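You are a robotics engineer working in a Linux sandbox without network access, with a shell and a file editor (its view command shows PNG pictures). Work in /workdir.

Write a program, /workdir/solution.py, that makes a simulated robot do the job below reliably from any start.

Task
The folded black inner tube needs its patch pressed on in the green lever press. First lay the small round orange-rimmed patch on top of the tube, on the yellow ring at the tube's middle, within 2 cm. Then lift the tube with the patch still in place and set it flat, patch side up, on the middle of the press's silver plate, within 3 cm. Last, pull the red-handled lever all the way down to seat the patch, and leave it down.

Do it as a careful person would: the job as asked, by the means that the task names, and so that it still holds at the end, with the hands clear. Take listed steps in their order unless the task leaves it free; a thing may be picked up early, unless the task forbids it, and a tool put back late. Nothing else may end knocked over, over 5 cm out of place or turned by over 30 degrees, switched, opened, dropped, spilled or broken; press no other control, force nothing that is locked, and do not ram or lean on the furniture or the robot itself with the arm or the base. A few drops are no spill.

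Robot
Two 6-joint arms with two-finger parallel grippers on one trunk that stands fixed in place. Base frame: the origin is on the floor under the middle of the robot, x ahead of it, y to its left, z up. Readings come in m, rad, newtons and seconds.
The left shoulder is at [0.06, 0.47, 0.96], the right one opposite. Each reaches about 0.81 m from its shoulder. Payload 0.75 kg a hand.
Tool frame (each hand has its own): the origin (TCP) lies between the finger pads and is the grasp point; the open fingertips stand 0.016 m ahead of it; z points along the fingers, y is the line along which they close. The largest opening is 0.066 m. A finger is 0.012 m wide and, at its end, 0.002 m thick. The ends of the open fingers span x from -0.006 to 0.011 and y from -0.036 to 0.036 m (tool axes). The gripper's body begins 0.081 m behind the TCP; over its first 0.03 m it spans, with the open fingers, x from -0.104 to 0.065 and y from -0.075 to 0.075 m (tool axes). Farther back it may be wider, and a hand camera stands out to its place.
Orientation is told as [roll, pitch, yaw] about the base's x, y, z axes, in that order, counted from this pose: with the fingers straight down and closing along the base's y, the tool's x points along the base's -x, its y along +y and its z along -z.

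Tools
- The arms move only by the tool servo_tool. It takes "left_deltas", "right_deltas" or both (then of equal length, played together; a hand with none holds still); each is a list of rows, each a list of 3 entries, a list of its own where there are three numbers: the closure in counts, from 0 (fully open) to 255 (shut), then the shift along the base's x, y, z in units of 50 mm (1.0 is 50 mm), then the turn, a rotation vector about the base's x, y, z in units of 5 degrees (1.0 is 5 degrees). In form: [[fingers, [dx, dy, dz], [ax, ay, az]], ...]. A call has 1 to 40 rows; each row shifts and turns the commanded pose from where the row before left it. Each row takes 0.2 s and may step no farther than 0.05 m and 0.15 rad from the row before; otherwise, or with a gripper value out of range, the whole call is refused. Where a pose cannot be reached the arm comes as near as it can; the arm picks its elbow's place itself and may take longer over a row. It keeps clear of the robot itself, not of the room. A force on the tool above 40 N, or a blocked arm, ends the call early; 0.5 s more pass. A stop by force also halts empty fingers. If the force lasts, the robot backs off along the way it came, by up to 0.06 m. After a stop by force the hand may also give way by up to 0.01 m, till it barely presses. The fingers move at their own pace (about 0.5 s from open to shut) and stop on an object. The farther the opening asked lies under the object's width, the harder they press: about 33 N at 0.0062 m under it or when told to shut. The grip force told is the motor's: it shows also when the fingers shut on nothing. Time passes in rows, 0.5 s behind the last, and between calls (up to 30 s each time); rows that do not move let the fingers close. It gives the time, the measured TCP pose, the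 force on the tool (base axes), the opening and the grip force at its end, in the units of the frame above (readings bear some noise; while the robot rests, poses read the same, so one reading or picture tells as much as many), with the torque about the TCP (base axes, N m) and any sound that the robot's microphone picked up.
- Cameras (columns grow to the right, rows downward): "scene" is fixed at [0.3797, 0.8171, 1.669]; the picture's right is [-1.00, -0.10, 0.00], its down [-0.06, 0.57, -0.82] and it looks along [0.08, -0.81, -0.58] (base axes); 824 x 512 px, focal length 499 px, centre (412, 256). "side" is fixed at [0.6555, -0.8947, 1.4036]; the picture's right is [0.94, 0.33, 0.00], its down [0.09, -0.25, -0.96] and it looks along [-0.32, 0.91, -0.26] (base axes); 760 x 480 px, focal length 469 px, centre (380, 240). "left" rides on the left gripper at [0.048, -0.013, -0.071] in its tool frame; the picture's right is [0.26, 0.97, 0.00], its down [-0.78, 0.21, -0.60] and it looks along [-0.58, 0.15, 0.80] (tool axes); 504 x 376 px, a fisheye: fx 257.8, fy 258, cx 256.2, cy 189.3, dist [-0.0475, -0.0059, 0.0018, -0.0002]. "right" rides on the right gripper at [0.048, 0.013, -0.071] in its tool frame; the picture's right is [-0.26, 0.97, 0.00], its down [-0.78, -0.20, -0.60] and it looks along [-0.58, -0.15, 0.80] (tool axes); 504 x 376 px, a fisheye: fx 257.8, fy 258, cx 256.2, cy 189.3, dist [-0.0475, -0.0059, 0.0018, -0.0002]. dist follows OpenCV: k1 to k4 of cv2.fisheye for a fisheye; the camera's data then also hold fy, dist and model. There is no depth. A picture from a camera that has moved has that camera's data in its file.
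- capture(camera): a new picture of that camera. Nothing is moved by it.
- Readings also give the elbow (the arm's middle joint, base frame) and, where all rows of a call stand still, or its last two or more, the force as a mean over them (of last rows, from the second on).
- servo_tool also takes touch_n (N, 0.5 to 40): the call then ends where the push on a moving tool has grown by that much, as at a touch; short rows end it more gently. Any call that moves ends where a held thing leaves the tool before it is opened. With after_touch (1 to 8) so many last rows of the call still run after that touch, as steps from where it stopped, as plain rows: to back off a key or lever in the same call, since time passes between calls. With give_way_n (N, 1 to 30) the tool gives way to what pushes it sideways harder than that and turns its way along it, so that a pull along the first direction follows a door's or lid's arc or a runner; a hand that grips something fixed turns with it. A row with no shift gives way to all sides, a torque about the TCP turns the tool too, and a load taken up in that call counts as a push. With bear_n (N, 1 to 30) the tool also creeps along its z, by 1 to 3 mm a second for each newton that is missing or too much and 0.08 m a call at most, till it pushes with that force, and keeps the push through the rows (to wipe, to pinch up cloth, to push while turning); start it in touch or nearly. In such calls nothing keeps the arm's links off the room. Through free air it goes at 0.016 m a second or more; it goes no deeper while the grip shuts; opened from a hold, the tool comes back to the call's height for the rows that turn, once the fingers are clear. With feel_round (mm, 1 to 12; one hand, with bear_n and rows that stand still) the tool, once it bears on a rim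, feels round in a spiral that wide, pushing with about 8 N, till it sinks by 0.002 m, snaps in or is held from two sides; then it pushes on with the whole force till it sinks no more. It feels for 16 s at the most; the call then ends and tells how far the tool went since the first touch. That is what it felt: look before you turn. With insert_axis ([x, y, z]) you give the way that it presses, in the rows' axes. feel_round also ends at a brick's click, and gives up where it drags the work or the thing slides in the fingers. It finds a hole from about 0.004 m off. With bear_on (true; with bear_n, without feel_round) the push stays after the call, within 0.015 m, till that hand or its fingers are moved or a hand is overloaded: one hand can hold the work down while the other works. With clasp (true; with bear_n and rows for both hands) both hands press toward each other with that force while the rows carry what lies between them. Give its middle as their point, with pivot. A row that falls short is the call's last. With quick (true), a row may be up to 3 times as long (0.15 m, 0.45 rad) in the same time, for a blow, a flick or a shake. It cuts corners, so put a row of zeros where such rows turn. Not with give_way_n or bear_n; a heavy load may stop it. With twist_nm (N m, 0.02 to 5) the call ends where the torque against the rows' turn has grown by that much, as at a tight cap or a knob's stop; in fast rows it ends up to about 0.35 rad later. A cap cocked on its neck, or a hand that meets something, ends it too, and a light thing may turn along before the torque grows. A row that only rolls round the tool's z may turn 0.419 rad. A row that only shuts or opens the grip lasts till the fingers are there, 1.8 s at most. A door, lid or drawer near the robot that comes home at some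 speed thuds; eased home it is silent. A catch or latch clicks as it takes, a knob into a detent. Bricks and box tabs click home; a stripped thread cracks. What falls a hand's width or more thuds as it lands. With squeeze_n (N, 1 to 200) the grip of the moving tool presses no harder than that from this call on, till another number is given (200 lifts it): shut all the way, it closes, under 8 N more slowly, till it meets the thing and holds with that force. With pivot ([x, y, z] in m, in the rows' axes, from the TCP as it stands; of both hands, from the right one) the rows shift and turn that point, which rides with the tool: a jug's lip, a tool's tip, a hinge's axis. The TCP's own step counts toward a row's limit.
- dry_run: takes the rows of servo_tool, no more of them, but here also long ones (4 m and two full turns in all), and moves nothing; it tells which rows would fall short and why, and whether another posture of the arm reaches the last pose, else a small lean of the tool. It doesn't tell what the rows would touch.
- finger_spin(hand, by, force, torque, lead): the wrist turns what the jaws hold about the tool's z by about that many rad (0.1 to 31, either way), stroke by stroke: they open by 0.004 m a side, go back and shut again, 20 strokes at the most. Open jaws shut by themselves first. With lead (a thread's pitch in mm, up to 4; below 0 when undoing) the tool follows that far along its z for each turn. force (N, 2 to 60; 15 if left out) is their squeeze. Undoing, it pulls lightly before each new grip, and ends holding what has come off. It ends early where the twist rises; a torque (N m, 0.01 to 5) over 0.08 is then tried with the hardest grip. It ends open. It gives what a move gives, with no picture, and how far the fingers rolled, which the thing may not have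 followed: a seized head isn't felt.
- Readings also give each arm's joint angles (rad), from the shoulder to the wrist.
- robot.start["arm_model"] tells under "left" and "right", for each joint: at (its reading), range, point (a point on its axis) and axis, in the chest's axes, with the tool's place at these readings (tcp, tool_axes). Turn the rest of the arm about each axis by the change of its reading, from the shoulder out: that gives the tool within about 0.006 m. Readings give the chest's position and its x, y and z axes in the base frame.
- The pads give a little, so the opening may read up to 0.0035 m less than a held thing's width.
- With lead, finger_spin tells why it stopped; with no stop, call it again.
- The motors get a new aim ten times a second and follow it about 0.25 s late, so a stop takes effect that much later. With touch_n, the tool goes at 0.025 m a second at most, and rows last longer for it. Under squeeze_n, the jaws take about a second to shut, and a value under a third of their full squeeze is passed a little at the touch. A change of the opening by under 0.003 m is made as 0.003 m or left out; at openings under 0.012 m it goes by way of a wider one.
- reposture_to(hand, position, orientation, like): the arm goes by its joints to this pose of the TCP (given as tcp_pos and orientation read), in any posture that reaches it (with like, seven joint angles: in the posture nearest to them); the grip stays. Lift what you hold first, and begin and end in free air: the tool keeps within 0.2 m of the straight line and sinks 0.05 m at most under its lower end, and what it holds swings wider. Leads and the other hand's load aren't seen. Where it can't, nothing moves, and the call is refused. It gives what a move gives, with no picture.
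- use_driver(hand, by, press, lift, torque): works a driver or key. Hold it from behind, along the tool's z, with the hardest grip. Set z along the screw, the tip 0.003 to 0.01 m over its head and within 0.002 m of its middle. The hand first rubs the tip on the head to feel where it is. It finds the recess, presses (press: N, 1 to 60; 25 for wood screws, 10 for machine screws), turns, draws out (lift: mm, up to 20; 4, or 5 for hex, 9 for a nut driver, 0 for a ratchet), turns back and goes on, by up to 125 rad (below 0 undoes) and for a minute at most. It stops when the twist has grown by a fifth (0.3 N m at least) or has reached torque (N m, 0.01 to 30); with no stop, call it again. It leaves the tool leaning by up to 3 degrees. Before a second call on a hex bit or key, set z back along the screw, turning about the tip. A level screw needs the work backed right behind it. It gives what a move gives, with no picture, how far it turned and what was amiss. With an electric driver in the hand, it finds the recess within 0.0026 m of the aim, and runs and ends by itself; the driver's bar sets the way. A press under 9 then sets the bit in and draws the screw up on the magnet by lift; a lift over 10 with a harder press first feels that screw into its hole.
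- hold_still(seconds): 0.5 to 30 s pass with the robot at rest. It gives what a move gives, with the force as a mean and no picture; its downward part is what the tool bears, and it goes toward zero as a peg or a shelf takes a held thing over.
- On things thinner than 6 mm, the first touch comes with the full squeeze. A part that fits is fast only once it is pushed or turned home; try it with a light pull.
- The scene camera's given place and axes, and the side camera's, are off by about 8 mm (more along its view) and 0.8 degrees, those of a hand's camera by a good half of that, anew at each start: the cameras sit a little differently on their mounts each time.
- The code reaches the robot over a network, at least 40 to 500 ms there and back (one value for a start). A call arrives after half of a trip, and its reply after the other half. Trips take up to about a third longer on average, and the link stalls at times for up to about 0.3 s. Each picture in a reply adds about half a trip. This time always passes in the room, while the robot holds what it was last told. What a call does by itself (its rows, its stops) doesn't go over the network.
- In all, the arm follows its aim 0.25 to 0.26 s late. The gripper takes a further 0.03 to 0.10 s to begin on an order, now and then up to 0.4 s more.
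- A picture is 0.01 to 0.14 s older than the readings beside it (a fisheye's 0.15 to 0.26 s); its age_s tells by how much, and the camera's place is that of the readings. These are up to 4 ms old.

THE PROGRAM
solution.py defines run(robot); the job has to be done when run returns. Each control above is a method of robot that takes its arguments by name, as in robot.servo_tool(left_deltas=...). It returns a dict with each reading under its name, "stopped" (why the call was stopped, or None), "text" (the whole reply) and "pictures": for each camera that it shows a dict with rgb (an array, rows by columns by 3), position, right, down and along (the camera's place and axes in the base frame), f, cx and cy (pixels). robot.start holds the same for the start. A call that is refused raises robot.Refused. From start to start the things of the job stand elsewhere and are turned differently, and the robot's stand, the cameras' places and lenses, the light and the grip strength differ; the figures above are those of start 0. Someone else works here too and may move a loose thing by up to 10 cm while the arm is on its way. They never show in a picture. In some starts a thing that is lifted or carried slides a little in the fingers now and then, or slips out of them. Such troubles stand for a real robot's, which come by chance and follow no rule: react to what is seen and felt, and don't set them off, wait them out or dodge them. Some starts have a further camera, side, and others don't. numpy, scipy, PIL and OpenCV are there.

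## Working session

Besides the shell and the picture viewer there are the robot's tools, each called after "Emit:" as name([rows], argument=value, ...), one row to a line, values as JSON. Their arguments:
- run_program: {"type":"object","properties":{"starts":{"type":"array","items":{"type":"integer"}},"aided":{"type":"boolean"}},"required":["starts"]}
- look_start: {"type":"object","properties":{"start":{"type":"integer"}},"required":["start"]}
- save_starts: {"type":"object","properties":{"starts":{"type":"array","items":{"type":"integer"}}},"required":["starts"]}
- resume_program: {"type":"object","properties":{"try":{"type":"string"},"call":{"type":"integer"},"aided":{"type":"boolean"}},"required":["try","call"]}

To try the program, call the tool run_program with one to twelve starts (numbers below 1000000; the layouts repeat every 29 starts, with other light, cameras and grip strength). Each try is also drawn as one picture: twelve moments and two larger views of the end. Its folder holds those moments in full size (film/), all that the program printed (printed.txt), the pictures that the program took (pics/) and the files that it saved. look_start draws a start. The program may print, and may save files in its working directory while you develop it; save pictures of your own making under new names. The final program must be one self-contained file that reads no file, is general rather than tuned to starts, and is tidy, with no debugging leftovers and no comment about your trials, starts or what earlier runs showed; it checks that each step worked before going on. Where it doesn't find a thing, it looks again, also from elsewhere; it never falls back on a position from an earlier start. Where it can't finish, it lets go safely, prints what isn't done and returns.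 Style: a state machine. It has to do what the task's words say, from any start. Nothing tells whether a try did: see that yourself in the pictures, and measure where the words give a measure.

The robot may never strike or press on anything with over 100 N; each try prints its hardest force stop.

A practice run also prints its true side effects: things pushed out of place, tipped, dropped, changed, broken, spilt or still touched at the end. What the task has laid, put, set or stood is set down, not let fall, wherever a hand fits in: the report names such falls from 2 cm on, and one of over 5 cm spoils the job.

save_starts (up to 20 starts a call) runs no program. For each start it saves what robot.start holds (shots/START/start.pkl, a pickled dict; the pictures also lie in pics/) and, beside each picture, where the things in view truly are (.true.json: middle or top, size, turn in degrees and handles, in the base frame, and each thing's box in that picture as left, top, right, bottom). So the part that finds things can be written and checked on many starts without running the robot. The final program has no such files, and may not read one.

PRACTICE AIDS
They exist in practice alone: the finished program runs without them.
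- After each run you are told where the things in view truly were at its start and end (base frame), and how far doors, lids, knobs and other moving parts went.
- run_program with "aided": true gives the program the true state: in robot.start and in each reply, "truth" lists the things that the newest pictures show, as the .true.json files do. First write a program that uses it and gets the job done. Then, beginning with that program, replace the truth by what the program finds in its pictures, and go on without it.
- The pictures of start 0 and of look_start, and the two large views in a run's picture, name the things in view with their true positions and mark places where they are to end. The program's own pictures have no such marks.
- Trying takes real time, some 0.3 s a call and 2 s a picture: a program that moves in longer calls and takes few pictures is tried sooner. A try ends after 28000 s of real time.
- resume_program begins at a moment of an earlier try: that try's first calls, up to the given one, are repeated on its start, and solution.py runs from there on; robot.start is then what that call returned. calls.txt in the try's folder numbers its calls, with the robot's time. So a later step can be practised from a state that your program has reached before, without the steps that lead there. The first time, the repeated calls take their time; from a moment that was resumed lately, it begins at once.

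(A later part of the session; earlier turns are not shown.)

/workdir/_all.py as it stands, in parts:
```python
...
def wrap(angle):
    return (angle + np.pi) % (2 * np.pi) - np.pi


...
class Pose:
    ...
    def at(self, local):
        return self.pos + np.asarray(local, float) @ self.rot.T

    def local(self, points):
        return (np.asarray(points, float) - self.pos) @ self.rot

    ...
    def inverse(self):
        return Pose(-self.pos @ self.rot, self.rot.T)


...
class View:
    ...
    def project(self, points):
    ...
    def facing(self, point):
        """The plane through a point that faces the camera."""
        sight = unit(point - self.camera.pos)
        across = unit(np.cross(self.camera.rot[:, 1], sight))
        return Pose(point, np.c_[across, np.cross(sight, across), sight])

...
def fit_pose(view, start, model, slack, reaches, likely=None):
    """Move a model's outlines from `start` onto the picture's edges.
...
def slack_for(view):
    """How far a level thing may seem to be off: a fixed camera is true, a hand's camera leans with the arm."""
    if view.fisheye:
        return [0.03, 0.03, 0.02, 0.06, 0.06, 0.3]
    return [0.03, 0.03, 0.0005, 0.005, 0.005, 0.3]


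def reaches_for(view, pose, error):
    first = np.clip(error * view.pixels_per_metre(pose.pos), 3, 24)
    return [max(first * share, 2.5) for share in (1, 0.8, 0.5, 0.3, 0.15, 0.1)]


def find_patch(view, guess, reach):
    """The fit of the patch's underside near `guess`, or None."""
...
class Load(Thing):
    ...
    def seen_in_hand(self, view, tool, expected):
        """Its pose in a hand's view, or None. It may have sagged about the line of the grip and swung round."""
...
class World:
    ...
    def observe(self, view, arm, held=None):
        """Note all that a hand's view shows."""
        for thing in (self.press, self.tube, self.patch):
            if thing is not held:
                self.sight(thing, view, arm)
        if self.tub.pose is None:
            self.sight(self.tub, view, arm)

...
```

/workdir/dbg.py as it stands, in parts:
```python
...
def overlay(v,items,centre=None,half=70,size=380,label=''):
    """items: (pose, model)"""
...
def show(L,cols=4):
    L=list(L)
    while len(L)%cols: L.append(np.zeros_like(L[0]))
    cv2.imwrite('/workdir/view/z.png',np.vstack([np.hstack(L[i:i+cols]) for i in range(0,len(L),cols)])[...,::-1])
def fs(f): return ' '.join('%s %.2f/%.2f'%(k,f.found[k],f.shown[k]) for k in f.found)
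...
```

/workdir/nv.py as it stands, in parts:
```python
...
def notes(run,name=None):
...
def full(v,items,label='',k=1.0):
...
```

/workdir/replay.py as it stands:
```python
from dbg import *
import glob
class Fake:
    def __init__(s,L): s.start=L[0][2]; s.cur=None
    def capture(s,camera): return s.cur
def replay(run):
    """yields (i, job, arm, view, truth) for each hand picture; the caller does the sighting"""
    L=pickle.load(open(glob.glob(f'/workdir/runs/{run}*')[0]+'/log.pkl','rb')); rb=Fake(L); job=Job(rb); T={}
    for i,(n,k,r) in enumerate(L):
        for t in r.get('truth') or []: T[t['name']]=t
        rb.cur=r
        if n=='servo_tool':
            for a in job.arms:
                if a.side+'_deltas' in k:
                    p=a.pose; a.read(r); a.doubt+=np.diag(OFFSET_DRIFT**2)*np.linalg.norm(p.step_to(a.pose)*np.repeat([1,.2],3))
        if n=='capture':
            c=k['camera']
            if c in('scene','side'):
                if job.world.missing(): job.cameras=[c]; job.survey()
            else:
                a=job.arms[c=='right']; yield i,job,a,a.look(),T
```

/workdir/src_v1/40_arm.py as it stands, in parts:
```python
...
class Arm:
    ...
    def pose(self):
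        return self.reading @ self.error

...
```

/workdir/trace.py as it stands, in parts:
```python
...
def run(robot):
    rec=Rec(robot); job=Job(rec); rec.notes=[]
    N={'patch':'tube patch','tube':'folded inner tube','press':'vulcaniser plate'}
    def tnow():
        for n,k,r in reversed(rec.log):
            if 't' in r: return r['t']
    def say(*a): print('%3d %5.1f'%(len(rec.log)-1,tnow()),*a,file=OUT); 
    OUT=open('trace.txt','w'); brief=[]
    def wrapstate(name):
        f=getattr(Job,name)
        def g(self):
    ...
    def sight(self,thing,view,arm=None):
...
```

```bash
cd /workdir && for s in 1 2 3; do echo == $s; grep -n "PICK tube" runs/012_start$s/trace.txt | head -1; awk '/PICK tube/{f=1} f' runs/012_start$s/trace.txt | head -62; done
```

```text
== 1
36: 36  68.2 PICK tube left tilt 50 az -20 cost 0.56 
 36  68.2 PICK tube left tilt 50 az -20 cost 0.56 
 39  73.8    saw tube err [5.5, 0.3] cam [0.0, 0.0, -2.0] tip [-34.4, -5.8, 36.6] roll 0.4
 41  76.4    saw tube err [6.8, -0.2] cam [0.0, 0.0, -0.0] tip [-23.5, 1.6, 8.5] roll 0.7
 43  78.8    saw tube err [6.5, 0.1] cam [0.0, 0.0, -0.0] tip [-15.6, 0.9, 16.1] roll 0.1
 45  81.2    saw tube err [6.5, 0.3] cam [0.0, 0.0, -0.0] tip [-9.5, -0.2, 2.9] roll 0.5
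 47  83.3    saw tube err [6.6, 0.6] cam [0.0, 0.0, 0.0] tip [-3.0, 0.0, -2.8] roll -0.2
 47  83.3 LIFT 
 51  89.5    saw press  cam [-2.0, 0.0, -2.0] held-goal [-8.3, -214.4, 16.2] tilt 0.6 sag 7.4 w 6.0 z 0.916 true 0.912 2
 51  89.5 ABANDON_GRASP 
 53  94.7 WITHDRAW w 6.0
 56  99.7 INSPECT 
 58 102.2    saw press  cam [2.0, 0.0, 0.0]
 58 102.2    saw tube err [-0.2, -0.4] cam [-1.0, 0.0, 1.0]
 58 102.2    saw patch err [-0.1, -0.1] cam [0.0, -0.0, -1.0]
 58 102.2 PICK tube left tilt 50 az -20 cost 0.60 
 61 107.6    saw tube err [5.3, 1.0] cam [0.0, -0.0, 0.0] tip [-35.6, -7.0, 43.4] roll 0.1
 63 110.4    saw tube err [5.8, 0.4] cam [0.0, 0.0, -0.0] tip [-22.8, 1.2, 16.7] roll 0.2
 65 112.7    saw tube err [5.7, 0.8] cam [0.0, 0.0, 0.0] tip [-8.4, -0.1, 8.6] roll 0.2
 67 115.1    saw tube err [5.4, 0.9] cam [0.0, -0.0, -0.0] tip [-1.9, 1.1, 0.2] roll -0.2
 67 115.1 LIFT 
 71 121.0    saw press  cam [-1.0, -3.0, -2.0] held-goal [-4.4, -213.2, 15.7] tilt 0.4 sag 2.5 w 6.0 z 0.916 true 0.918 0
 71 121.0 CARRY tube left tilt 50 az -20 cost 0.60 
 73 125.2    saw press  cam [-2.0, -1.0, 0.0] held-goal [-26.8, -160.4, 27.3] tilt 1.1 sag 0.6 w 6.0 z 0.927 true 0.93 2
 75 128.1    saw press  cam [-7.0, -25.0, 2.0] held-goal [-35.7, -128.5, 32.6] tilt 2.4 sag 1.3 w 6.0 z 0.933 true 0.929 2
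 77 131.5    saw press  cam [49.0, -21.0, -8.0] held-goal [21.3, -69.3, 22.7] tilt 1.9 sag 180.0 w 6.0 z 0.923 true 0.927 1
 79 135.8    no press  held-goal [-3.2, 4.5, 30.0] tilt 1.1 sag 9.7 w 6.0 z 0.930 true 0.932 2
 79 135.8 SET_DOWN 
 81 138.9    no press  held-goal [4.0, 0.3, 15.4] tilt 0.6 sag 1.5 w 6.0 z 0.915 true 0.913 4
 83 141.7    no press  held-goal [2.0, 1.6, -0.5] tilt 0.5 sag 1.1 w 6.0 z 0.899 true 0.9 4
 83 141.7 WITHDRAW w 6.0
 86 147.5 INSPECT 
 88 151.1    saw press  cam [14.0, 22.0, -9.0]
 88 151.1    saw tube err [0.0, -2.2] cam [-0.0, 0.0, -0.0] tip [-0.9, 11.7, 89.1] roll -0.6
 88 151.1    saw patch err [0.5, -2.8] cam [0.0, 0.0, -2.0]
 90 153.7    saw press  cam [2.0, 0.0, 0.0]
 90 153.7    saw tube err [-1.0, -1.0] cam [-0.0, -0.0, 1.0] tip [3.2, -6.8, 98.0] roll -1.0
 90 153.7    saw patch err [-0.5, -1.4] cam [0.0, 0.0, -1.0]
 90 153.7 PICK tube left tilt 50 az 20 cost 0.51 
 93 159.8    saw tube err [46.6, -22.6] cam [0.0, 0.0, 6.0]
 93 159.8 WITHDRAW w 30.0
 97 166.0 INSPECT 
 99 169.2    saw press  cam [-1.0, 2.0, -3.0]
 99 169.2    saw tube err [-0.2, -1.0] cam [-0.0, 0.0, 1.0] tip [10.5, -11.1, 98.3] roll -1.6
 99 169.2    saw patch err [0.2, -1.3] cam [0.0, 0.0, -2.0]
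 99 169.2 PICK tube left tilt 50 az 20 cost 0.51 
102 175.4    saw tube err [47.0, -22.5] cam [-0.0, 0.0, 4.0]
102 175.4 WITHDRAW w 30.0
106 181.8 INSPECT 
108 184.9    saw press  cam [-1.0, 1.0, -2.0]
108 184.9    saw tube err [0.4, -0.7] cam [-0.0, 0.0, 0.0] tip [11.7, -11.1, 98.1] roll -1.9
108 184.9    saw patch err [0.8, -1.1] cam [0.0, 0.0, -2.0]
108 184.9 PICK tube left tilt 50 az 20 cost 0.50 
111 191.1    saw tube err [46.5, -21.5] cam [-0.0, 0.0, 4.0] tip [-53.5, 36.6, 40.5] roll 1.4
111 191.1 WITHDRAW w 30.0
115 197.4 INSPECT 
117 200.4    saw press  cam [-1.0, 1.0, -1.0]
117 200.4    saw tube err [0.7, -0.5] cam [-0.0, 0.0, 0.0] tip [10.5, -12.3, 98.4] roll -1.6
117 200.4    saw patch err [1.2, -0.9] cam [0.0, 0.0, -2.0]
117 200.4 PICK tube left tilt 50 az 20 cost 0.50 
120 206.5    saw tube err [45.7, -20.9] cam [-0.0, 0.0, 3.0] tip [-52.2, 34.2, 38.4] roll 1.2
120 206.5 WITHDRAW w 30.0
124 212.9 INSPECT 
== 2
57: 63 107.8 PICK tube left tilt 50 az -16 cost 0.61 
 63 107.8 PICK tube left tilt 50 az -16 cost 0.61 
 66 113.2    saw tube err [2.5, 0.8] cam [1.0, -0.0, 0.0] tip [-31.9, -1.2, 52.7] roll 0.8
 68 115.9    saw tube err [3.8, 0.7] cam [1.0, -0.0, -0.0] tip [-24.8, -0.4, 15.0] roll 1.0
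 70 118.2    saw tube err [3.9, 1.2] cam [0.0, -0.0, -0.0] tip [-8.1, 0.1, 7.6] roll -0.0
 72 120.5    saw tube err [4.2, 0.9] cam [-0.0, 0.0, -0.0] tip [-2.4, -0.5, -0.7] roll -0.2
 72 120.5 LIFT 
 76 126.2    saw press  cam [1.0, -3.0, -2.0] held-goal [-55.8, -208.4, 12.5] tilt 0.6 sag 1.0 w 6.2 z 0.913 true 0.917 0
 76 126.2 CARRY tube left tilt 50 az -16 cost 0.61 
 78 130.0    saw press  cam [-1.0, -1.0, 1.0] held-goal [-46.7, -156.8, 27.8] tilt 1.4 sag 1.0 w 6.2 z 0.928 true 0.929 2
 80 133.0    saw press  cam [53.0, -22.0, -6.0] held-goal [9.0, -119.4, 16.6] tilt 1.6 sag 1.1 w 6.2 z 0.917 true 0.924 2
 82 136.7    no press  held-goal [-34.4, -46.5, 23.5] tilt 0.8 sag 0.7 w 6.2 z 0.924 true 0.931 1
 84 139.7    no press  held-goal [-0.2, -1.0, 16.3] tilt 0.5 sag 0.9 w 6.2 z 0.916 true 0.924 1
 84 139.7 SET_DOWN 
 86 142.4    no press  held-goal [3.5, -0.3, 2.2] tilt 0.5 sag 0.9 w 6.2 z 0.902 true 0.908 0
 86 142.4 WITHDRAW w 6.2
 89 148.1 INSPECT 
 91 151.9    saw press  cam [-4.0, 20.0, 7.0]
 91 151.9    saw tube err [-0.4, -1.9] cam [-1.0, 1.0, 2.0] tip [-15.7, 32.3, 101.8] roll -2.2
 91 151.9    saw patch err [0.3, -1.3] cam [0.0, -0.0, -2.0]
 93 154.4    saw press  cam [2.0, -0.0, 2.0]
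 93 154.4    saw tube err [-1.3, -1.1] cam [-1.0, -0.0, 1.0] tip [1.2, -7.8, 99.0] roll -0.4
 93 154.4    saw patch err [-0.7, -0.3] cam [0.0, 0.0, -1.0]
 93 154.4 PICK tube left tilt 50 az 37 cost 0.48 
 96 160.8    saw tube err [70.2, -9.4] cam [0.0, 0.0, 4.0]
 96 160.8 WITHDRAW w 30.0
 99 165.9 INSPECT 
101 169.5    saw press  cam [-2.0, 2.0, -3.0]
101 169.5    saw tube err [-0.3, -1.5] cam [-0.0, -0.0, 1.0] tip [25.2, 8.2, 89.6] roll -2.2
101 169.5    saw patch err [0.3, -0.5] cam [0.0, 0.0, -2.0]
101 169.5 PICK tube left tilt 50 az 37 cost 0.48 
104 175.8    saw tube err [68.3, -9.0] cam [0.0, 0.0, 3.0]
104 175.8 WITHDRAW w 30.0
107 180.6 INSPECT 
109 184.2    saw press  cam [-1.0, 1.0, -1.0]
109 184.2    saw tube err [-0.5, -1.1] cam [-0.0, -0.0, 1.0] tip [25.8, 7.5, 94.3] roll -2.3
109 184.2    saw patch err [0.1, -0.3] cam [0.0, 0.0, -1.0]
109 184.2 PICK tube left tilt 50 az 37 cost 0.48 
112 190.6    saw tube err [67.8, -7.9] cam [0.0, 0.0, 2.0]
112 190.6 WITHDRAW w 30.0
115 195.3 INSPECT 
117 198.9    saw press  cam [-1.0, 1.0, -1.0]
117 198.9    saw tube err [-0.8, -1.0] cam [-0.0, -0.0, 1.0] tip [25.8, 6.2, 93.3] roll -2.4
117 198.9    saw patch err [-0.1, -0.1] cam [0.0, 0.0, -1.0]
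117 198.9 PICK tube left tilt 50 az 37 cost 0.49 
120 205.3    saw tube err [67.0, -7.2] cam [0.0, 0.0, 2.0]
120 205.3 WITHDRAW w 30.0
124 211.8 INSPECT 
126 215.4    saw press  cam [-0.0, 0.0, -1.0]
126 215.4    saw tube err [-0.5, -1.0] cam [-0.0, -0.0, 1.0] tip [25.5, 7.5, 96.1] roll -2.1
126 215.4    saw patch err [0.2, -0.0] cam [0.0, 0.0, -1.0]
126 215.4 PICK tube left tilt 50 az 37 cost 0.49 
129 221.8    saw tube err [67.0, -6.6] cam [-0.0, 0.0, 1.0]
129 221.8 WITHDRAW w 30.0
133 228.0 INSPECT 
135 231.6    saw press  cam [-0.0, 0.0, -0.0]
135 231.6    saw tube err [-0.4, -0.9] cam [-0.0, -0.0, 1.0] tip [24.8, 8.5, 97.9] roll -2.4
135 231.6    saw patch err [0.3, -0.0] cam [0.0, 0.0, -2.0]
135 231.6 PICK tube left tilt 50 az 38 cost 0.49 
138 238.0    saw tube err [66.8, -5.7] cam [0.0, 0.0, 1.0]
138 238.0 WITHDRAW w 30.0
142 244.3 INSPECT 
144 247.9    saw press  cam [-1.0, 0.0, -0.0]
== 3
36: 37  56.9 PICK tube left tilt 50 az -33 cost 0.53 
 37  56.9 PICK tube left tilt 50 az -33 cost 0.53 
 40  62.4    saw tube err [1.4, -2.7] cam [2.0, -1.0, 1.0] tip [-32.8, 1.7, 38.3] roll 0.8
 42  64.1    saw tube err [2.8, -3.5] cam [0.0, 0.0, -0.0] tip [-20.0, 0.3, 16.5] roll 0.7
 44  65.6    saw tube err [1.2, -2.0] cam [0.0, -0.0, 0.0] tip [-5.3, 0.8, 4.8] roll -0.1
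 46  66.8    saw tube err [1.8, -3.2] cam [-0.0, -0.0, -1.0] tip [-4.8, -0.6, -3.3] roll -0.2
 46  66.8 LIFT 
 50  71.0    no press  held-goal [48.2, -283.4, 16.0] tilt 0.3 sag 0.8 w 5.8 z 0.916 true 0.916 0
 50  71.0 CARRY tube left tilt 50 az -33 cost 0.53 
 52  74.4    saw press  cam [-4.0, 2.0, -1.0] held-goal [-17.5, -248.3, 30.4] tilt 1.1 sag 1.1 w 5.8 z 0.930 true 0.93 1
 54  77.5    saw press  cam [4.0, -3.0, 1.0] held-goal [-24.9, -177.2, 27.4] tilt 0.3 sag 0.7 w 5.8 z 0.927 true 0.929 1
 56  80.5    saw press  cam [0.0, 0.0, 0.0] held-goal [-39.0, -102.3, 31.8] tilt 1.7 sag 1.2 w 5.8 z 0.932 true 0.93 2
 58  82.8    saw press  cam [-8.0, 5.0, 4.0] held-goal [-48.5, -36.3, 36.1] tilt 1.7 sag 1.5 w 5.8 z 0.936 true 0.931 1
 60  85.0    saw press  cam [4.0, -4.0, -3.0] held-goal [10.1, 6.5, 23.3] tilt 1.2 sag 3.0 w 5.8 z 0.923 true 0.921 1
 60  85.0 SET_DOWN 
 62  87.3    no press  held-goal [-0.0, -5.4, 12.3] tilt 0.9 sag 1.7 w 5.8 z 0.912 true 0.912 0
 64  88.8    saw press  cam [1.0, -0.0, -1.0] held-goal [-10.5, -7.7, 3.3] tilt 0.7 sag 2.6 w 5.8 z 0.903 true 0.904 1
 66  91.0    no press  held-goal [4.7, 16.0, 13.5] tilt 0.6 sag 6.4 w 5.8 z 0.913 true 0.91 1
 68  93.5    saw press  cam [-19.0, -40.0, 14.0] held-goal [-19.9, -44.6, 22.0] tilt 1.0 sag 10.0 w 5.8 z 0.922 true 0.905 0
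 68  93.5 CARRY tube left tilt 50 az -34 cost 0.16 
 70  95.8    no press  held-goal [-6.0, -6.3, 13.1] tilt 0.6 sag 1.5 w 5.8 z 0.913 true 0.9 1
 70  95.8 SET_DOWN 
 72  98.3    no press  held-goal [2.7, 5.1, 11.6] tilt 0.9 sag 180.0 w 5.8 z 0.912 true 0.9 0
 74 100.4    no press  held-goal [5.7, 6.3, 14.2] tilt 0.6 sag 6.0 w 5.8 z 0.914 true 0.9 0
 76 101.8    no press  held-goal [3.0, 0.3, 15.9] tilt 0.9 sag 6.4 w 6.1 z 0.916 true 0.9 0
 77 103.7   STOPPED stopped in row 5 (left hand): the force on the tool passed its limit at 50 N (the readings
 77 103.7 RECOVER 
 78 105.3 SURVEY 
 79 105.3 CARRY tube left tilt 50 az 14 cost 0.08 
 81 106.8    no press  held-goal [-11.4, -5.7, 14.4] tilt 1.1 sag 3.0 w 5.8 z 0.914 true 0.9 2
 81 106.8 SET_DOWN 
 83 108.8    no press  held-goal [2.3, 5.2, 12.4] tilt 0.9 sag 10.3 w 5.8 z 0.912 true 0.9 0
 85 110.6    no press  held-goal [2.2, 1.6, 18.0] tilt 1.2 sag 6.4 w 5.8 z 0.918 true 0.899 1
 86 112.4   STOPPED stopped in row 5 (left hand): the force on the tool passed its limit at 56 N (the readings
 86 112.4 RECOVER 
 87 114.0 SURVEY 
 88 114.0 CARRY tube left tilt 50 az 31 cost 0.08 
 90 115.5    no press  held-goal [-8.3, -2.5, 15.8] tilt 0.2 sag 6.1 w 5.8 z 0.916 true 0.899 1
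 90 115.5 SET_DOWN 
 92 117.3    no press  held-goal [4.7, 12.0, 16.2] tilt 0.8 sag 10.1 w 5.8 z 0.916 true 0.9 0
 94 120.4    no press  held-goal [2.4, -4.2, 20.5] tilt 2.0 sag 7.3 w 6.4 z 0.921 true 0.9 1
 95 122.1   STOPPED stopped in row 5 (left hand): the force on the tool passed its limit at 40 N (the readings
 95 122.1 RECOVER 
 96 123.7 SURVEY 
 97 123.7 CARRY tube left tilt 50 az 24 cost 0.10 
 99 125.2    no press  held-goal [-5.1, -0.7, 16.6] tilt 0.8 sag 7.1 w 5.8 z 0.917 true 0.9 0
 99 125.2 SET_DOWN 
101 126.5    no press  held-goal [0.5, -3.4, 17.6] tilt 0.7 sag 7.5 w 6.1 z 0.918 true 0.9 0
102 128.1   STOPPED stopped in row 4 (left hand): the force on the tool passed its limit at 44 N (the readings
102 128.1 RECOVER 
103 129.7 SURVEY 
104 129.7 CARRY tube left tilt 50 az 15 cost 0.08 
106 131.2    no press  held-goal [-6.2, 1.0, 18.1] tilt 0.5 sag 7.1 w 5.8 z 0.918 true 0.9 1
106 131.2 SET_DOWN 
108 132.6    no press  held-goal [-0.0, -0.9, 17.8] tilt 0.6 sag 7.4 w 6.1 z 0.918 true 0.9 0
109 134.1   STOPPED stopped in row 4 (left hand): the force on the tool passed its limit at 40 N (the readings
109 134.1 RECOVER 
110 135.7 SURVEY 
111 135.7 CARRY tube left tilt 50 az 24 cost 0.07 
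113 137.2    no press  held-goal [-6.0, -0.0, 17.4] tilt 0.1 sag 6.7 w 5.8 z 0.917 true 0.9 1
113 137.2 SET_DOWN 
115 138.6    no press  held-goal [-0.5, -1.4, 17.5] tilt 0.6 sag 10.6 w 6.1 z 0.917 true 0.9 0
116 140.4   STOPPED stopped in row 4 (left hand): the force on the tool passed its limit at 41 N (the readings
```

View /workdir/runs/012_start0/film.png

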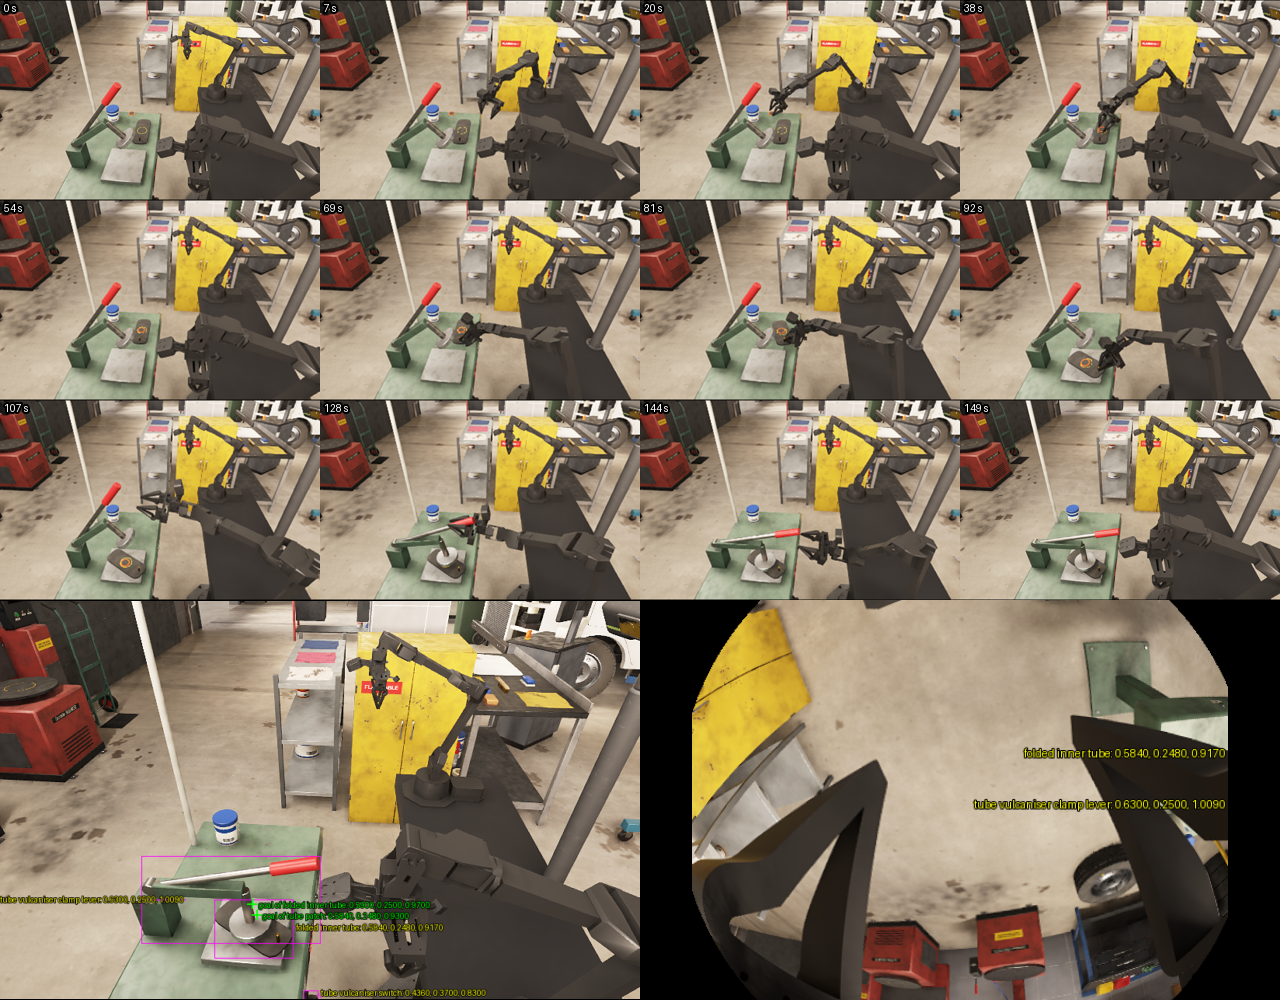

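```bash
cd /workdir && cat > lk2.py <<'E'
from nv import *
# usage: lk2.py cols scale name RUN:idx,idx ...   (guess in yellow, raw fit by edge agreement)
cols=int(sys.argv[1]); k=float(sys.argv[2]); name=sys.argv[3]; ims=[]
M={'press':plate_model,'tube':tube_model,'patch':patch_model}
for a in sys.argv[4:]:
    run,idx=a.split(':'); idx=[int(i) for i in idx.split(',')]
    for n in notes(run,name):
        if n['idx'] not in idx: continue
        v=n['view']; items=[(n['guess'],M[name],(255,255,0))]
        if n['ok']: items.append((v.camera@n['cam2'].inverse()@n['res'],M[name],None))
        im=full(v,items,'%s %d %s'%(run[-2:],n['idx'],n['ok']),k); im=(255*(im/255.)**.75).astype(np.uint8)
        ims.append(cv2.resize(im,(int(504*k),int(376*k)),interpolation=cv2.INTER_AREA))
show(ims,cols)
E
python3 lk2.py 4 1 press 012_start1:73,75,77,79 012_start2:78,80,82,84 012_start3:58,60,64,68
```

```text
(no output)
```

View /workdir/view/z.png

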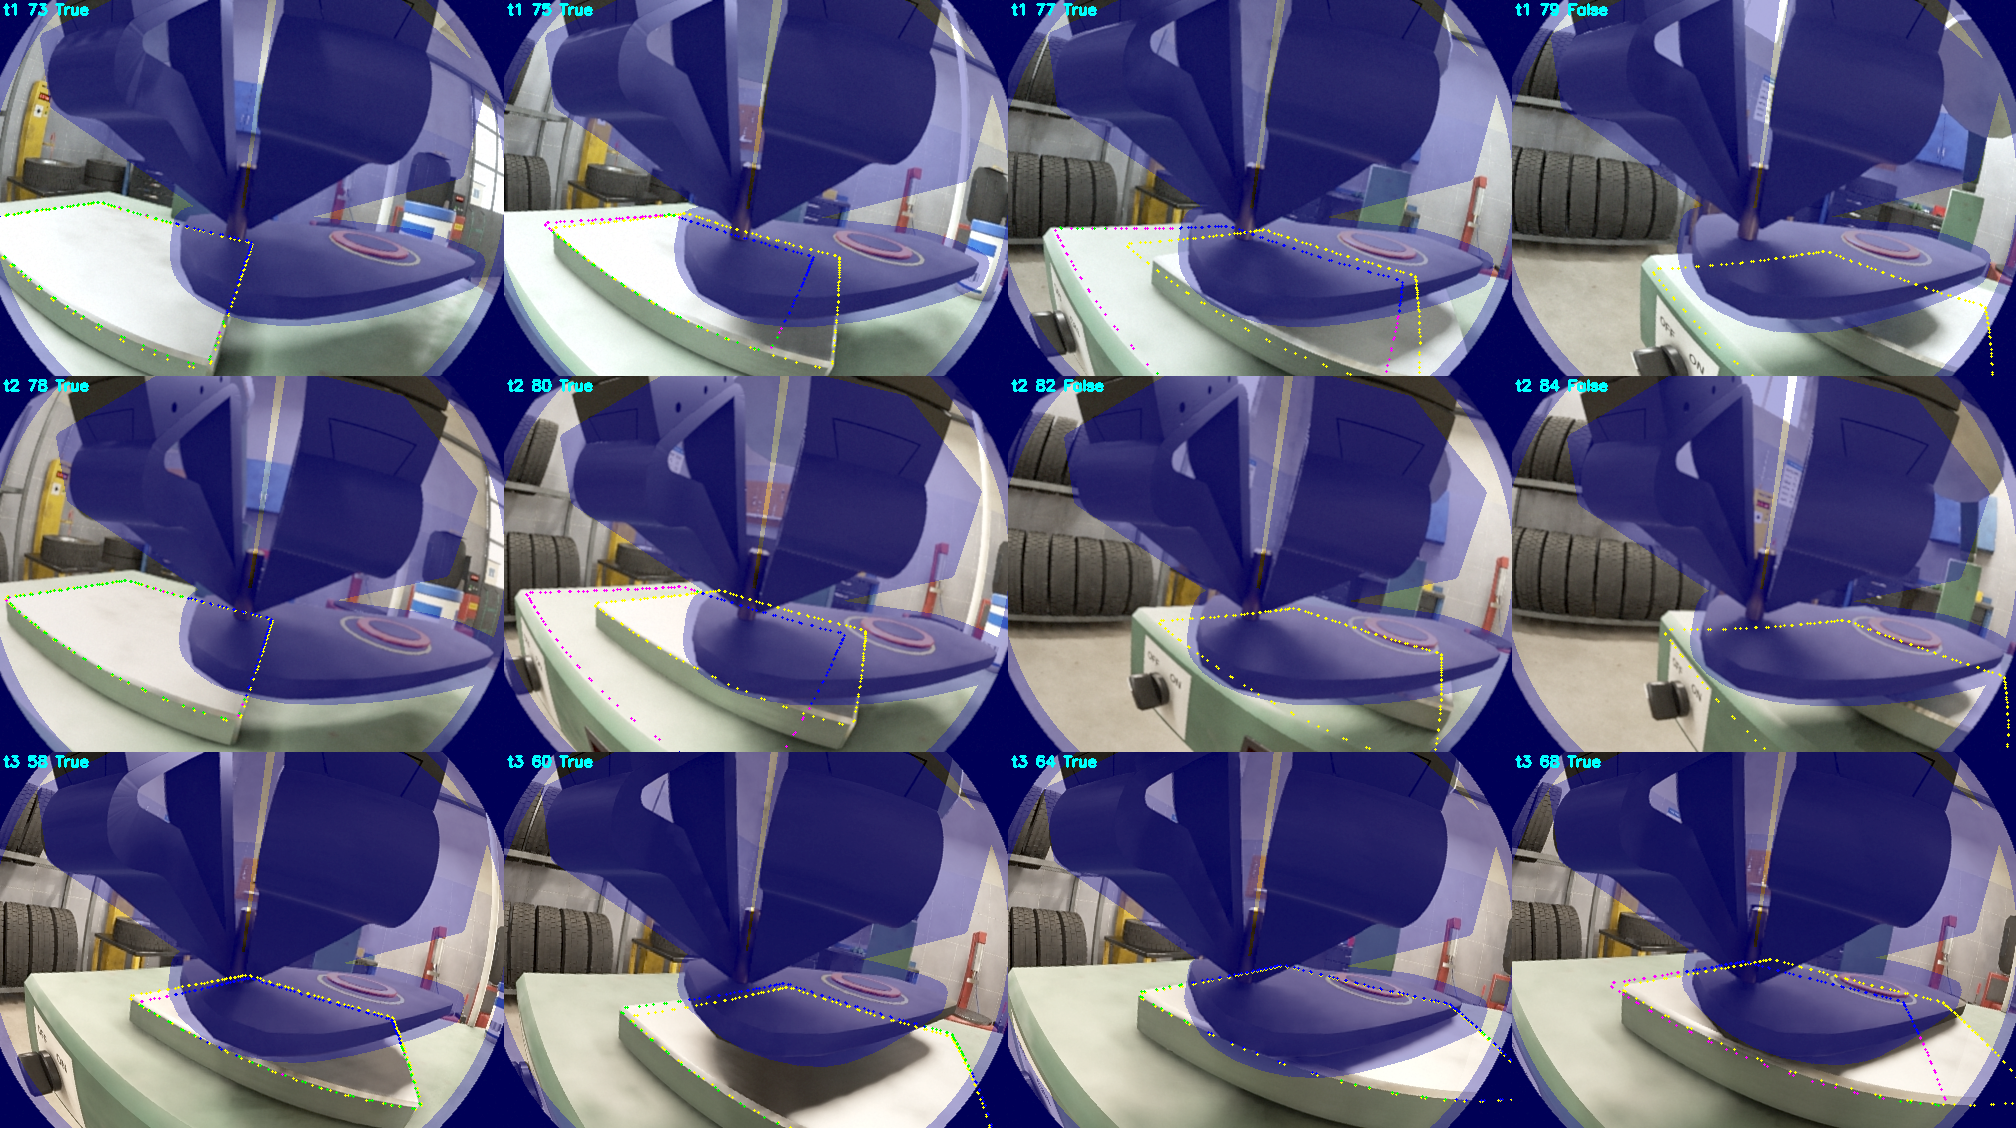

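```bash
cd /workdir && cat > t_held.py <<'E'
from replay import *
import sys,time
ims=[]; E=[]
for run in sys.argv[1:]:
  hold=None; n=0
  for i,job,arm,v,T in replay(run):
    w=job.world; t=T['folded inner tube']
    if arm.opening>.02:
        if arm.side=='right' or i>130 and run[:3]=='012': continue
        if arm.opening>.05: w.observe(v,arm)
        elif arm.opening<.035 and not w.sight(w.tube,v,arm): print(run,i,'MISS')
        if w.tube.pose is not None: hold=arm.pose.inverse()@w.tube.pose; y0=np.radians(t['yaw'])-w.tube.pose.yaw
        continue
    if i>100 and run[:3]=='012' and run[-1]=='3': continue
    exp=arm.pose@hold; t0=time.time()
    seen=w.tube.seen_in_hand(v,arm.pose,exp)
    if seen is None: print(run,i,'w %.1f'%(arm.opening*1e3),'true tilt',t['tilt'],'yaw',t['yaw'],'NOT SEEN','%.1fs'%(time.time()-t0)); ims.append(overlay(v,[(exp,tube_model)],v.project(exp.at([.04,0,0])),170,380,str(i)+' no')); continue
    dy=np.degrees(wrap(seen.yaw+y0-np.radians(t['yaw']))); dt=np.degrees(seen.tilt)-t['tilt']; E.append((dy,dt))
    bad=abs(dy)>3.5 or abs(dt)>2.5
    if bad: print(run,i,'w %.1f'%(arm.opening*1e3),'true tilt',t['tilt'],'seen tilt %.1f dyaw %.1f'%(np.degrees(seen.tilt),dy),'exp tilt %.1f dyaw %.1f'%(np.degrees(exp.tilt),np.degrees(wrap(exp.yaw+y0-np.radians(t['yaw'])))),'gripshift',np.round((seen.at(w.tube.grip)-exp.at(w.tube.grip))*1e3),'%.1fs'%(time.time()-t0))
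    if bad: ims.append(overlay(v,[(seen,tube_model)],v.project(exp.at([.04,0,0])),170,380,run[-2:]+' '+str(i)))
print(len(E),np.sqrt(np.mean(np.square(E),0)))
if ims: show([(255*(i/255.)**.6).astype(np.uint8) for i in ims[:20]],5)
E
python3 t_held.py 012_start0 012_start1 012_start2 012_start3
```

```text
012_start0 60 w 5.9 true tilt 1 yaw 149.0 NOT SEEN 0.8s
012_start1 51 w 6.0 true tilt 2 seen tilt 3.2 dyaw -3.7 exp tilt 0.5 dyaw -5.0 gripshift [ 7.  2. -2.] 0.1s
012_start1 71 w 6.0 true tilt 0 seen tilt 2.7 dyaw 0.5 exp tilt 0.3 dyaw -1.2 gripshift [5. 1. 1.] 0.2s
012_start1 77 w 6.0 true tilt 1 seen tilt 4.2 dyaw 10.8 exp tilt 0.6 dyaw -1.1 gripshift [-0. -1. -0.] 0.3s
012_start1 79 w 6.0 true tilt 2 seen tilt 16.5 dyaw 14.0 exp tilt 1.8 dyaw -1.4 gripshift [-6. -7.  2.] 0.8s
012_start1 93 MISS
012_start1 102 MISS
012_start1 111 MISS
012_start1 120 MISS
012_start1 129 MISS
012_start2 76 w 6.2 true tilt 0 seen tilt 2.8 dyaw 2.3 exp tilt 0.5 dyaw -0.9 gripshift [2. 1. 0.] 0.1s
012_start2 96 MISS
012_start2 104 MISS
012_start2 112 MISS
012_start2 120 MISS
012_start2 129 MISS
012_start3 60 w 5.8 true tilt 1 seen tilt 4.7 dyaw 13.4 exp tilt 2.0 dyaw 0.4 gripshift [-3. -4.  5.] 0.3s
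012_start3 62 w 5.8 true tilt 0 seen tilt 1.0 dyaw 14.3 exp tilt 1.1 dyaw 1.2 gripshift [-0. -2. -1.] 0.3s
012_start3 64 w 5.8 true tilt 1 yaw 140.0 NOT SEEN 0.8s
012_start3 66 w 5.8 true tilt 1 yaw 151.0 NOT SEEN 0.9s
012_start3 68 w 5.8 true tilt 0 seen tilt 8.6 dyaw 14.8 exp tilt 0.7 dyaw 1.0 gripshift [-4. -7.  3.] 0.8s
012_start3 70 w 5.8 true tilt 1 seen tilt 7.9 dyaw 6.7 exp tilt 2.2 dyaw 1.3 gripshift [-1. -4.  2.] 0.4s
012_start3 72 w 5.8 true tilt 0 seen tilt 1.6 dyaw -5.1 exp tilt 2.4 dyaw 4.1 gripshift [-1.  9. -1.] 0.2s
012_start3 74 w 5.8 true tilt 0 seen tilt 6.1 dyaw 17.0 exp tilt 2.3 dyaw 4.8 gripshift [-4. -5.  5.] 0.3s
012_start3 76 w 6.1 true tilt 0 seen tilt 7.3 dyaw 7.0 exp tilt 2.5 dyaw 3.8 gripshift [ 1. -3.  1.] 0.6s
012_start3 83 w 5.8 true tilt 0 seen tilt 6.5 dyaw 16.1 exp tilt 2.1 dyaw 3.6 gripshift [-10.  -4.   7.] 0.4s
012_start3 85 w 5.8 true tilt 1 seen tilt 3.8 dyaw 6.3 exp tilt 2.9 dyaw 2.7 gripshift [-1. -1.  3.] 0.1s
012_start3 90 w 5.8 true tilt 1 seen tilt 8.1 dyaw 6.7 exp tilt 2.0 dyaw 1.5 gripshift [-2. -2.  2.] 0.5s
012_start3 92 w 5.8 true tilt 0 seen tilt 8.2 dyaw 10.6 exp tilt 2.2 dyaw 6.7 gripshift [-1. -5.  2.] 0.4s
012_start3 99 w 5.8 true tilt 0 seen tilt 4.9 dyaw 13.7 exp tilt 2.4 dyaw 0.7 gripshift [-6. -3.  4.] 0.4s
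38 [7.30265283 4.21105037]
```

View /workdir/view/z.png

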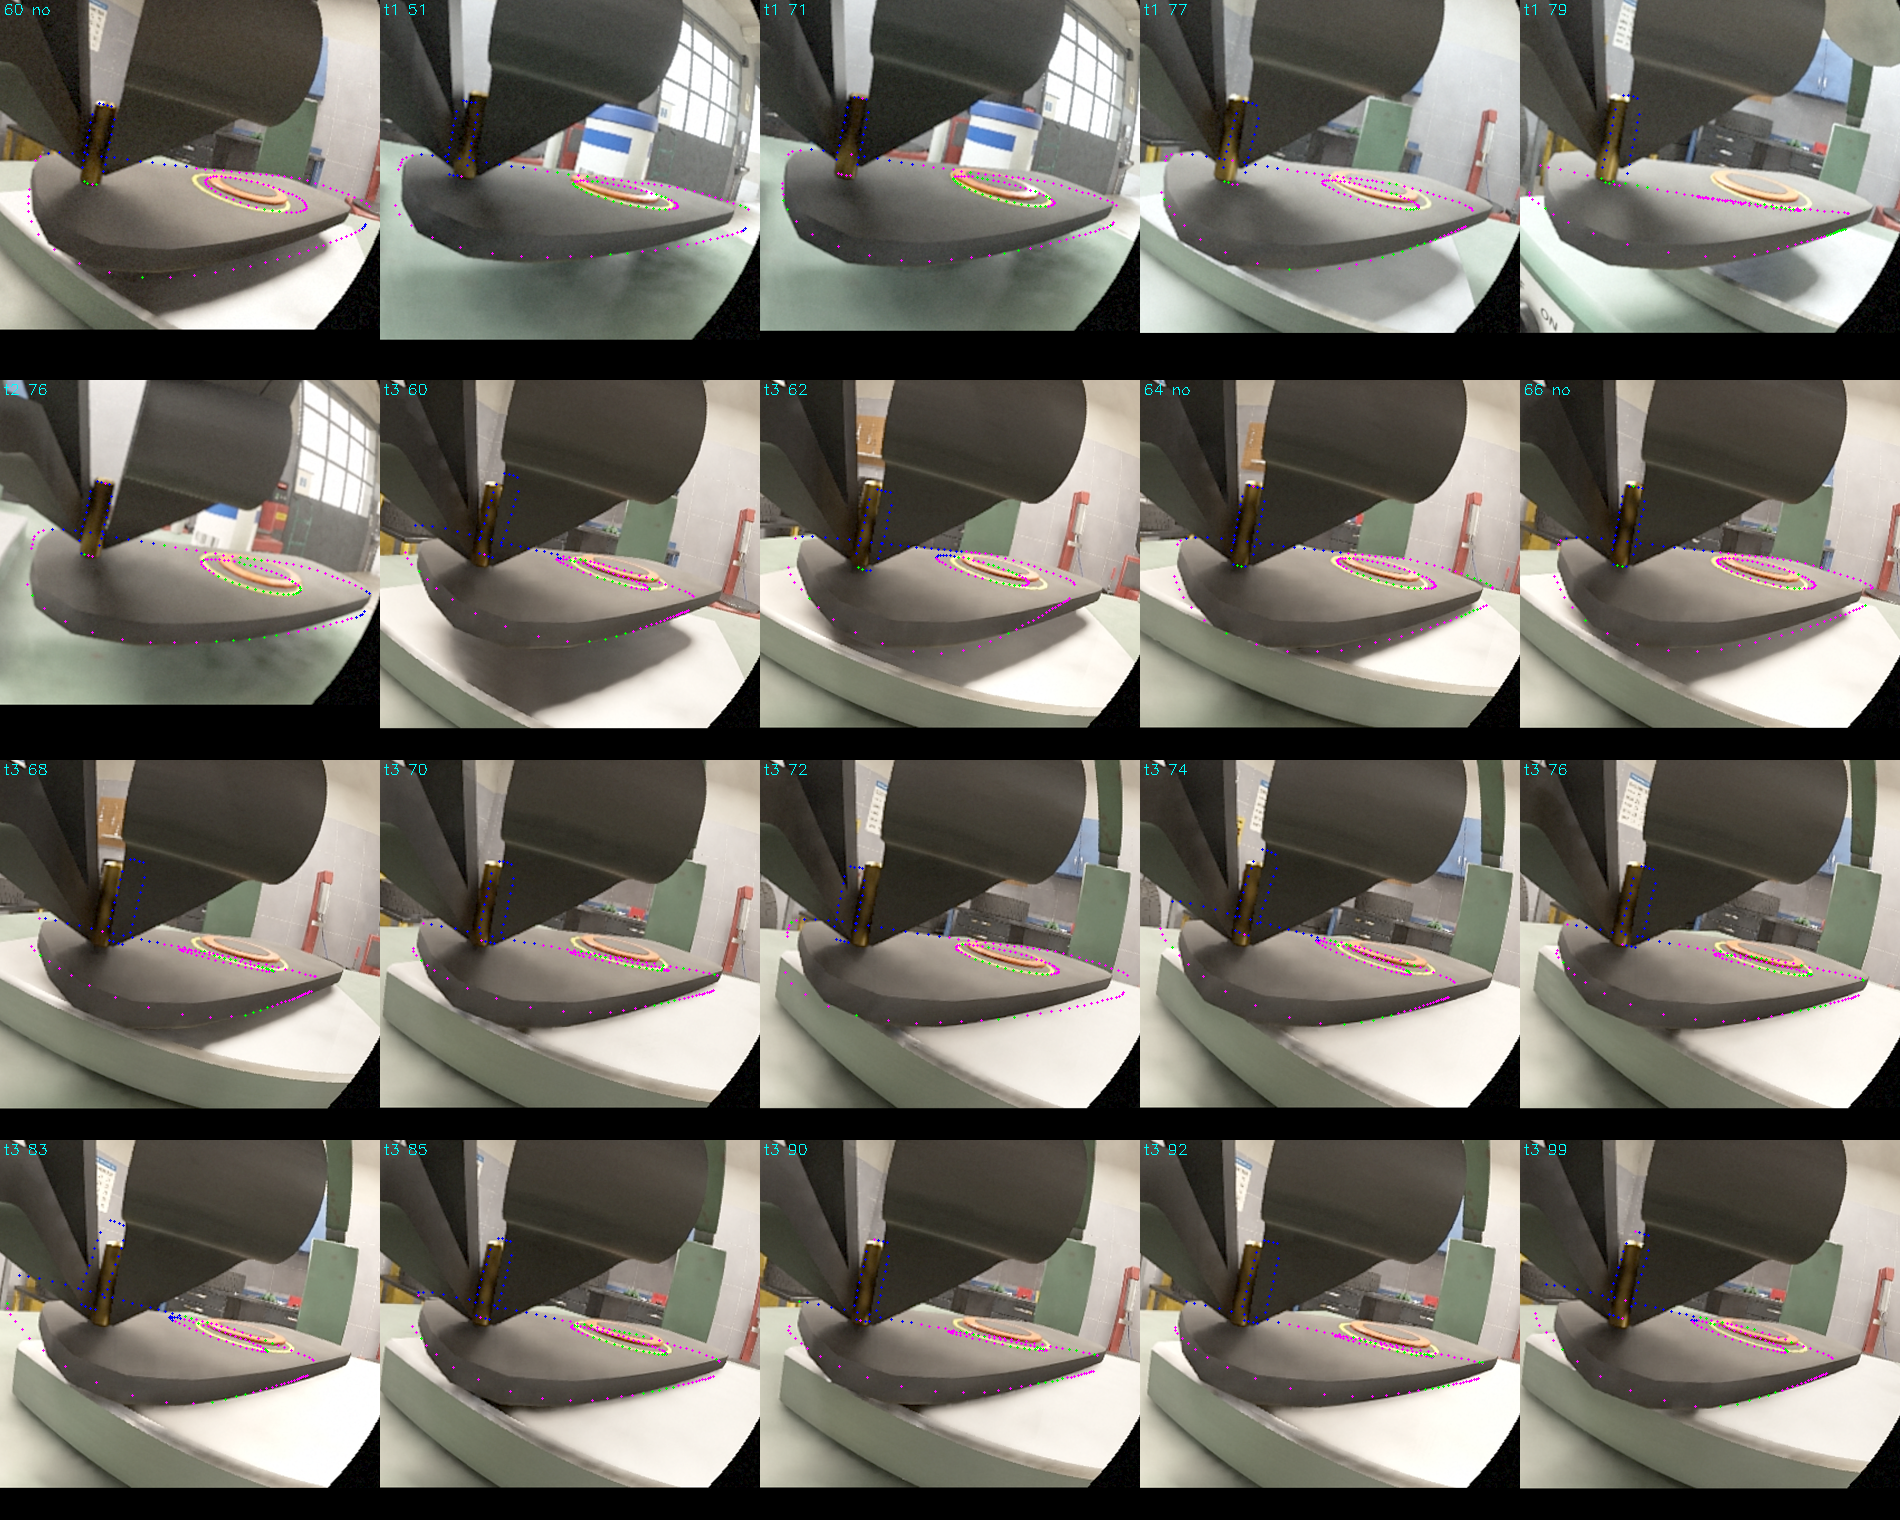

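```bash
cd /workdir && cat > t_held.py <<'E'
from replay import *
import sys,time
ims=[]; E=[]
for run in sys.argv[1:]:
  hold=None; ref=None
  for i,job,arm,v,T in replay(run):
    w=job.world; t=T['folded inner tube']
    if arm.opening>.02:
        if arm.side=='right' or i>130 and run[:3]=='012': continue
        if arm.opening>.05: w.observe(v,arm)
        elif arm.opening<.035: w.sight(w.tube,v,arm)
        if w.tube.pose is not None and w.patch.pose is not None: hold=arm.pose.inverse()@w.patch.pose; ref=None; piv=arm.pose.local(w.tube.pose.at(w.tube.grip))
        continue
    if i>100 and run[:3]=='012' and run[-1]=='3': continue
    exp=arm.pose@hold; t0=time.time()
    f=find_patch(v,exp,.03)
    if f is None:
        f=fit_pose(v,exp,patch_model,slack_for(v)[:5]+[1e-4],reaches_for(v,exp,.006))
        print(run,i,'NOT SEEN',fs(f)); ims.append(overlay(v,[(f.pose,patch_model)],v.project(exp.pos),60,300,str(i)+' no')); continue
    F=v.facing(exp.pos); l=F.local(f.pose.pos); d=np.linalg.norm(exp.pos-v.camera.pos); l2=l[:2]*d/(d+l[2])
    print(run,i,'true tilt',t['tilt'],'shift',np.round(l2*1e3,1),'range %.1f'%(l[2]*1e3),fs(f))
if ims: show([(255*(i/255.)**.6).astype(np.uint8) for i in ims[:24]],6)
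E
python3 t_held.py 012_start0 012_start1 012_start2 012_start3 010_start0
```

```text
012_start0 52 NOT SEEN rim 0.00/1.00 core 0.41/1.00
012_start0 54 NOT SEEN rim 0.69/1.00 core 0.56/1.00
012_start0 56 NOT SEEN rim 0.25/1.00 core 0.38/1.00
012_start0 58 NOT SEEN rim 0.23/1.00 core 0.47/1.00
012_start0 60 NOT SEEN rim 0.46/1.00 core 0.47/1.00
012_start0 62 NOT SEEN rim 0.44/1.00 core 0.47/1.00
012_start1 51 NOT SEEN rim 0.00/1.00 core 0.50/1.00
012_start1 71 NOT SEEN rim 0.00/0.71 core 0.38/0.81
012_start1 73 NOT SEEN rim 0.46/1.00 core 0.38/1.00
012_start1 75 NOT SEEN rim 0.27/0.58 core 0.25/0.62
012_start1 77 NOT SEEN rim 0.02/1.00 core 0.69/1.00
012_start1 79 NOT SEEN rim 0.31/1.00 core 0.38/1.00
012_start1 81 true tilt 4 shift [-28.2  -8.9] range -0.8 rim 0.50/0.54 core 0.41/0.56
012_start1 83 NOT SEEN rim 0.27/1.00 core 0.53/1.00
012_start2 76 true tilt 0 shift [-0.4  2.1] range -3.2 rim 1.00/1.00 core 0.81/1.00
012_start2 78 true tilt 2 shift [-0.3  1.3] range -3.0 rim 1.00/1.00 core 0.97/1.00
012_start2 80 true tilt 2 shift [0.  1.6] range -3.1 rim 1.00/1.00 core 0.72/1.00
012_start2 82 true tilt 1 shift [0.2 1.3] range -3.9 rim 0.88/1.00 core 0.94/1.00
012_start2 84 true tilt 1 shift [0.1 1.6] range -4.0 rim 1.00/1.00 core 0.94/1.00
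012_start2 86 true tilt 0 shift [0.6 0.6] range -3.0 rim 1.00/1.00 core 0.94/1.00
012_start3 50 NOT SEEN rim 0.00/0.00 core 0.00/0.00
012_start3 52 NOT SEEN rim 0.00/0.00 core 0.00/0.00
012_start3 54 NOT SEEN rim 0.00/0.00 core 0.00/0.00
012_start3 56 NOT SEEN rim 0.00/0.00 core 0.00/0.00
012_start3 58 NOT SEEN rim 0.00/0.00 core 0.00/0.00
012_start3 60 NOT SEEN rim 0.00/0.00 core 0.00/0.00
012_start3 62 NOT SEEN rim 0.00/0.00 core 0.00/0.00
012_start3 64 NOT SEEN rim 0.00/0.00 core 0.00/0.00
012_start3 66 NOT SEEN rim 0.00/0.00 core 0.00/0.00
012_start3 68 NOT SEEN rim 0.00/0.00 core 0.00/0.00
012_start3 70 NOT SEEN rim 0.00/0.00 core 0.00/0.00
012_start3 72 NOT SEEN rim 0.00/0.00 core 0.00/0.00
012_start3 74 NOT SEEN rim 0.00/0.00 core 0.00/0.00
012_start3 76 NOT SEEN rim 0.00/0.00 core 0.00/0.00
012_start3 81 NOT SEEN rim 0.00/0.00 core 0.00/0.00
012_start3 83 NOT SEEN rim 0.00/0.00 core 0.00/0.00
012_start3 85 NOT SEEN rim 0.00/0.00 core 0.00/0.00
012_start3 90 NOT SEEN rim 0.00/0.00 core 0.00/0.00
012_start3 92 NOT SEEN rim 0.00/0.00 core 0.00/0.00
012_start3 94 NOT SEEN rim 0.00/0.00 core 0.00/0.00
012_start3 99 NOT SEEN rim 0.00/0.00 core 0.00/0.00
010_start0 77 NOT SEEN rim 0.00/0.00 core 0.00/0.00
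010_start0 79 NOT SEEN rim 0.00/0.00 core 0.00/0.00
010_start0 81 NOT SEEN rim 0.00/0.00 core 0.00/0.00
010_start0 83 NOT SEEN rim 0.00/0.00 core 0.00/0.00
010_start0 85 NOT SEEN rim 0.00/0.00 core 0.00/0.00
010_start0 87 NOT SEEN rim 0.00/0.00 core 0.00/0.00
010_start0 89 NOT SEEN rim 0.00/0.00 core 0.00/0.00
010_start0 111 NOT SEEN rim 0.00/0.19 core 0.00/0.00
```

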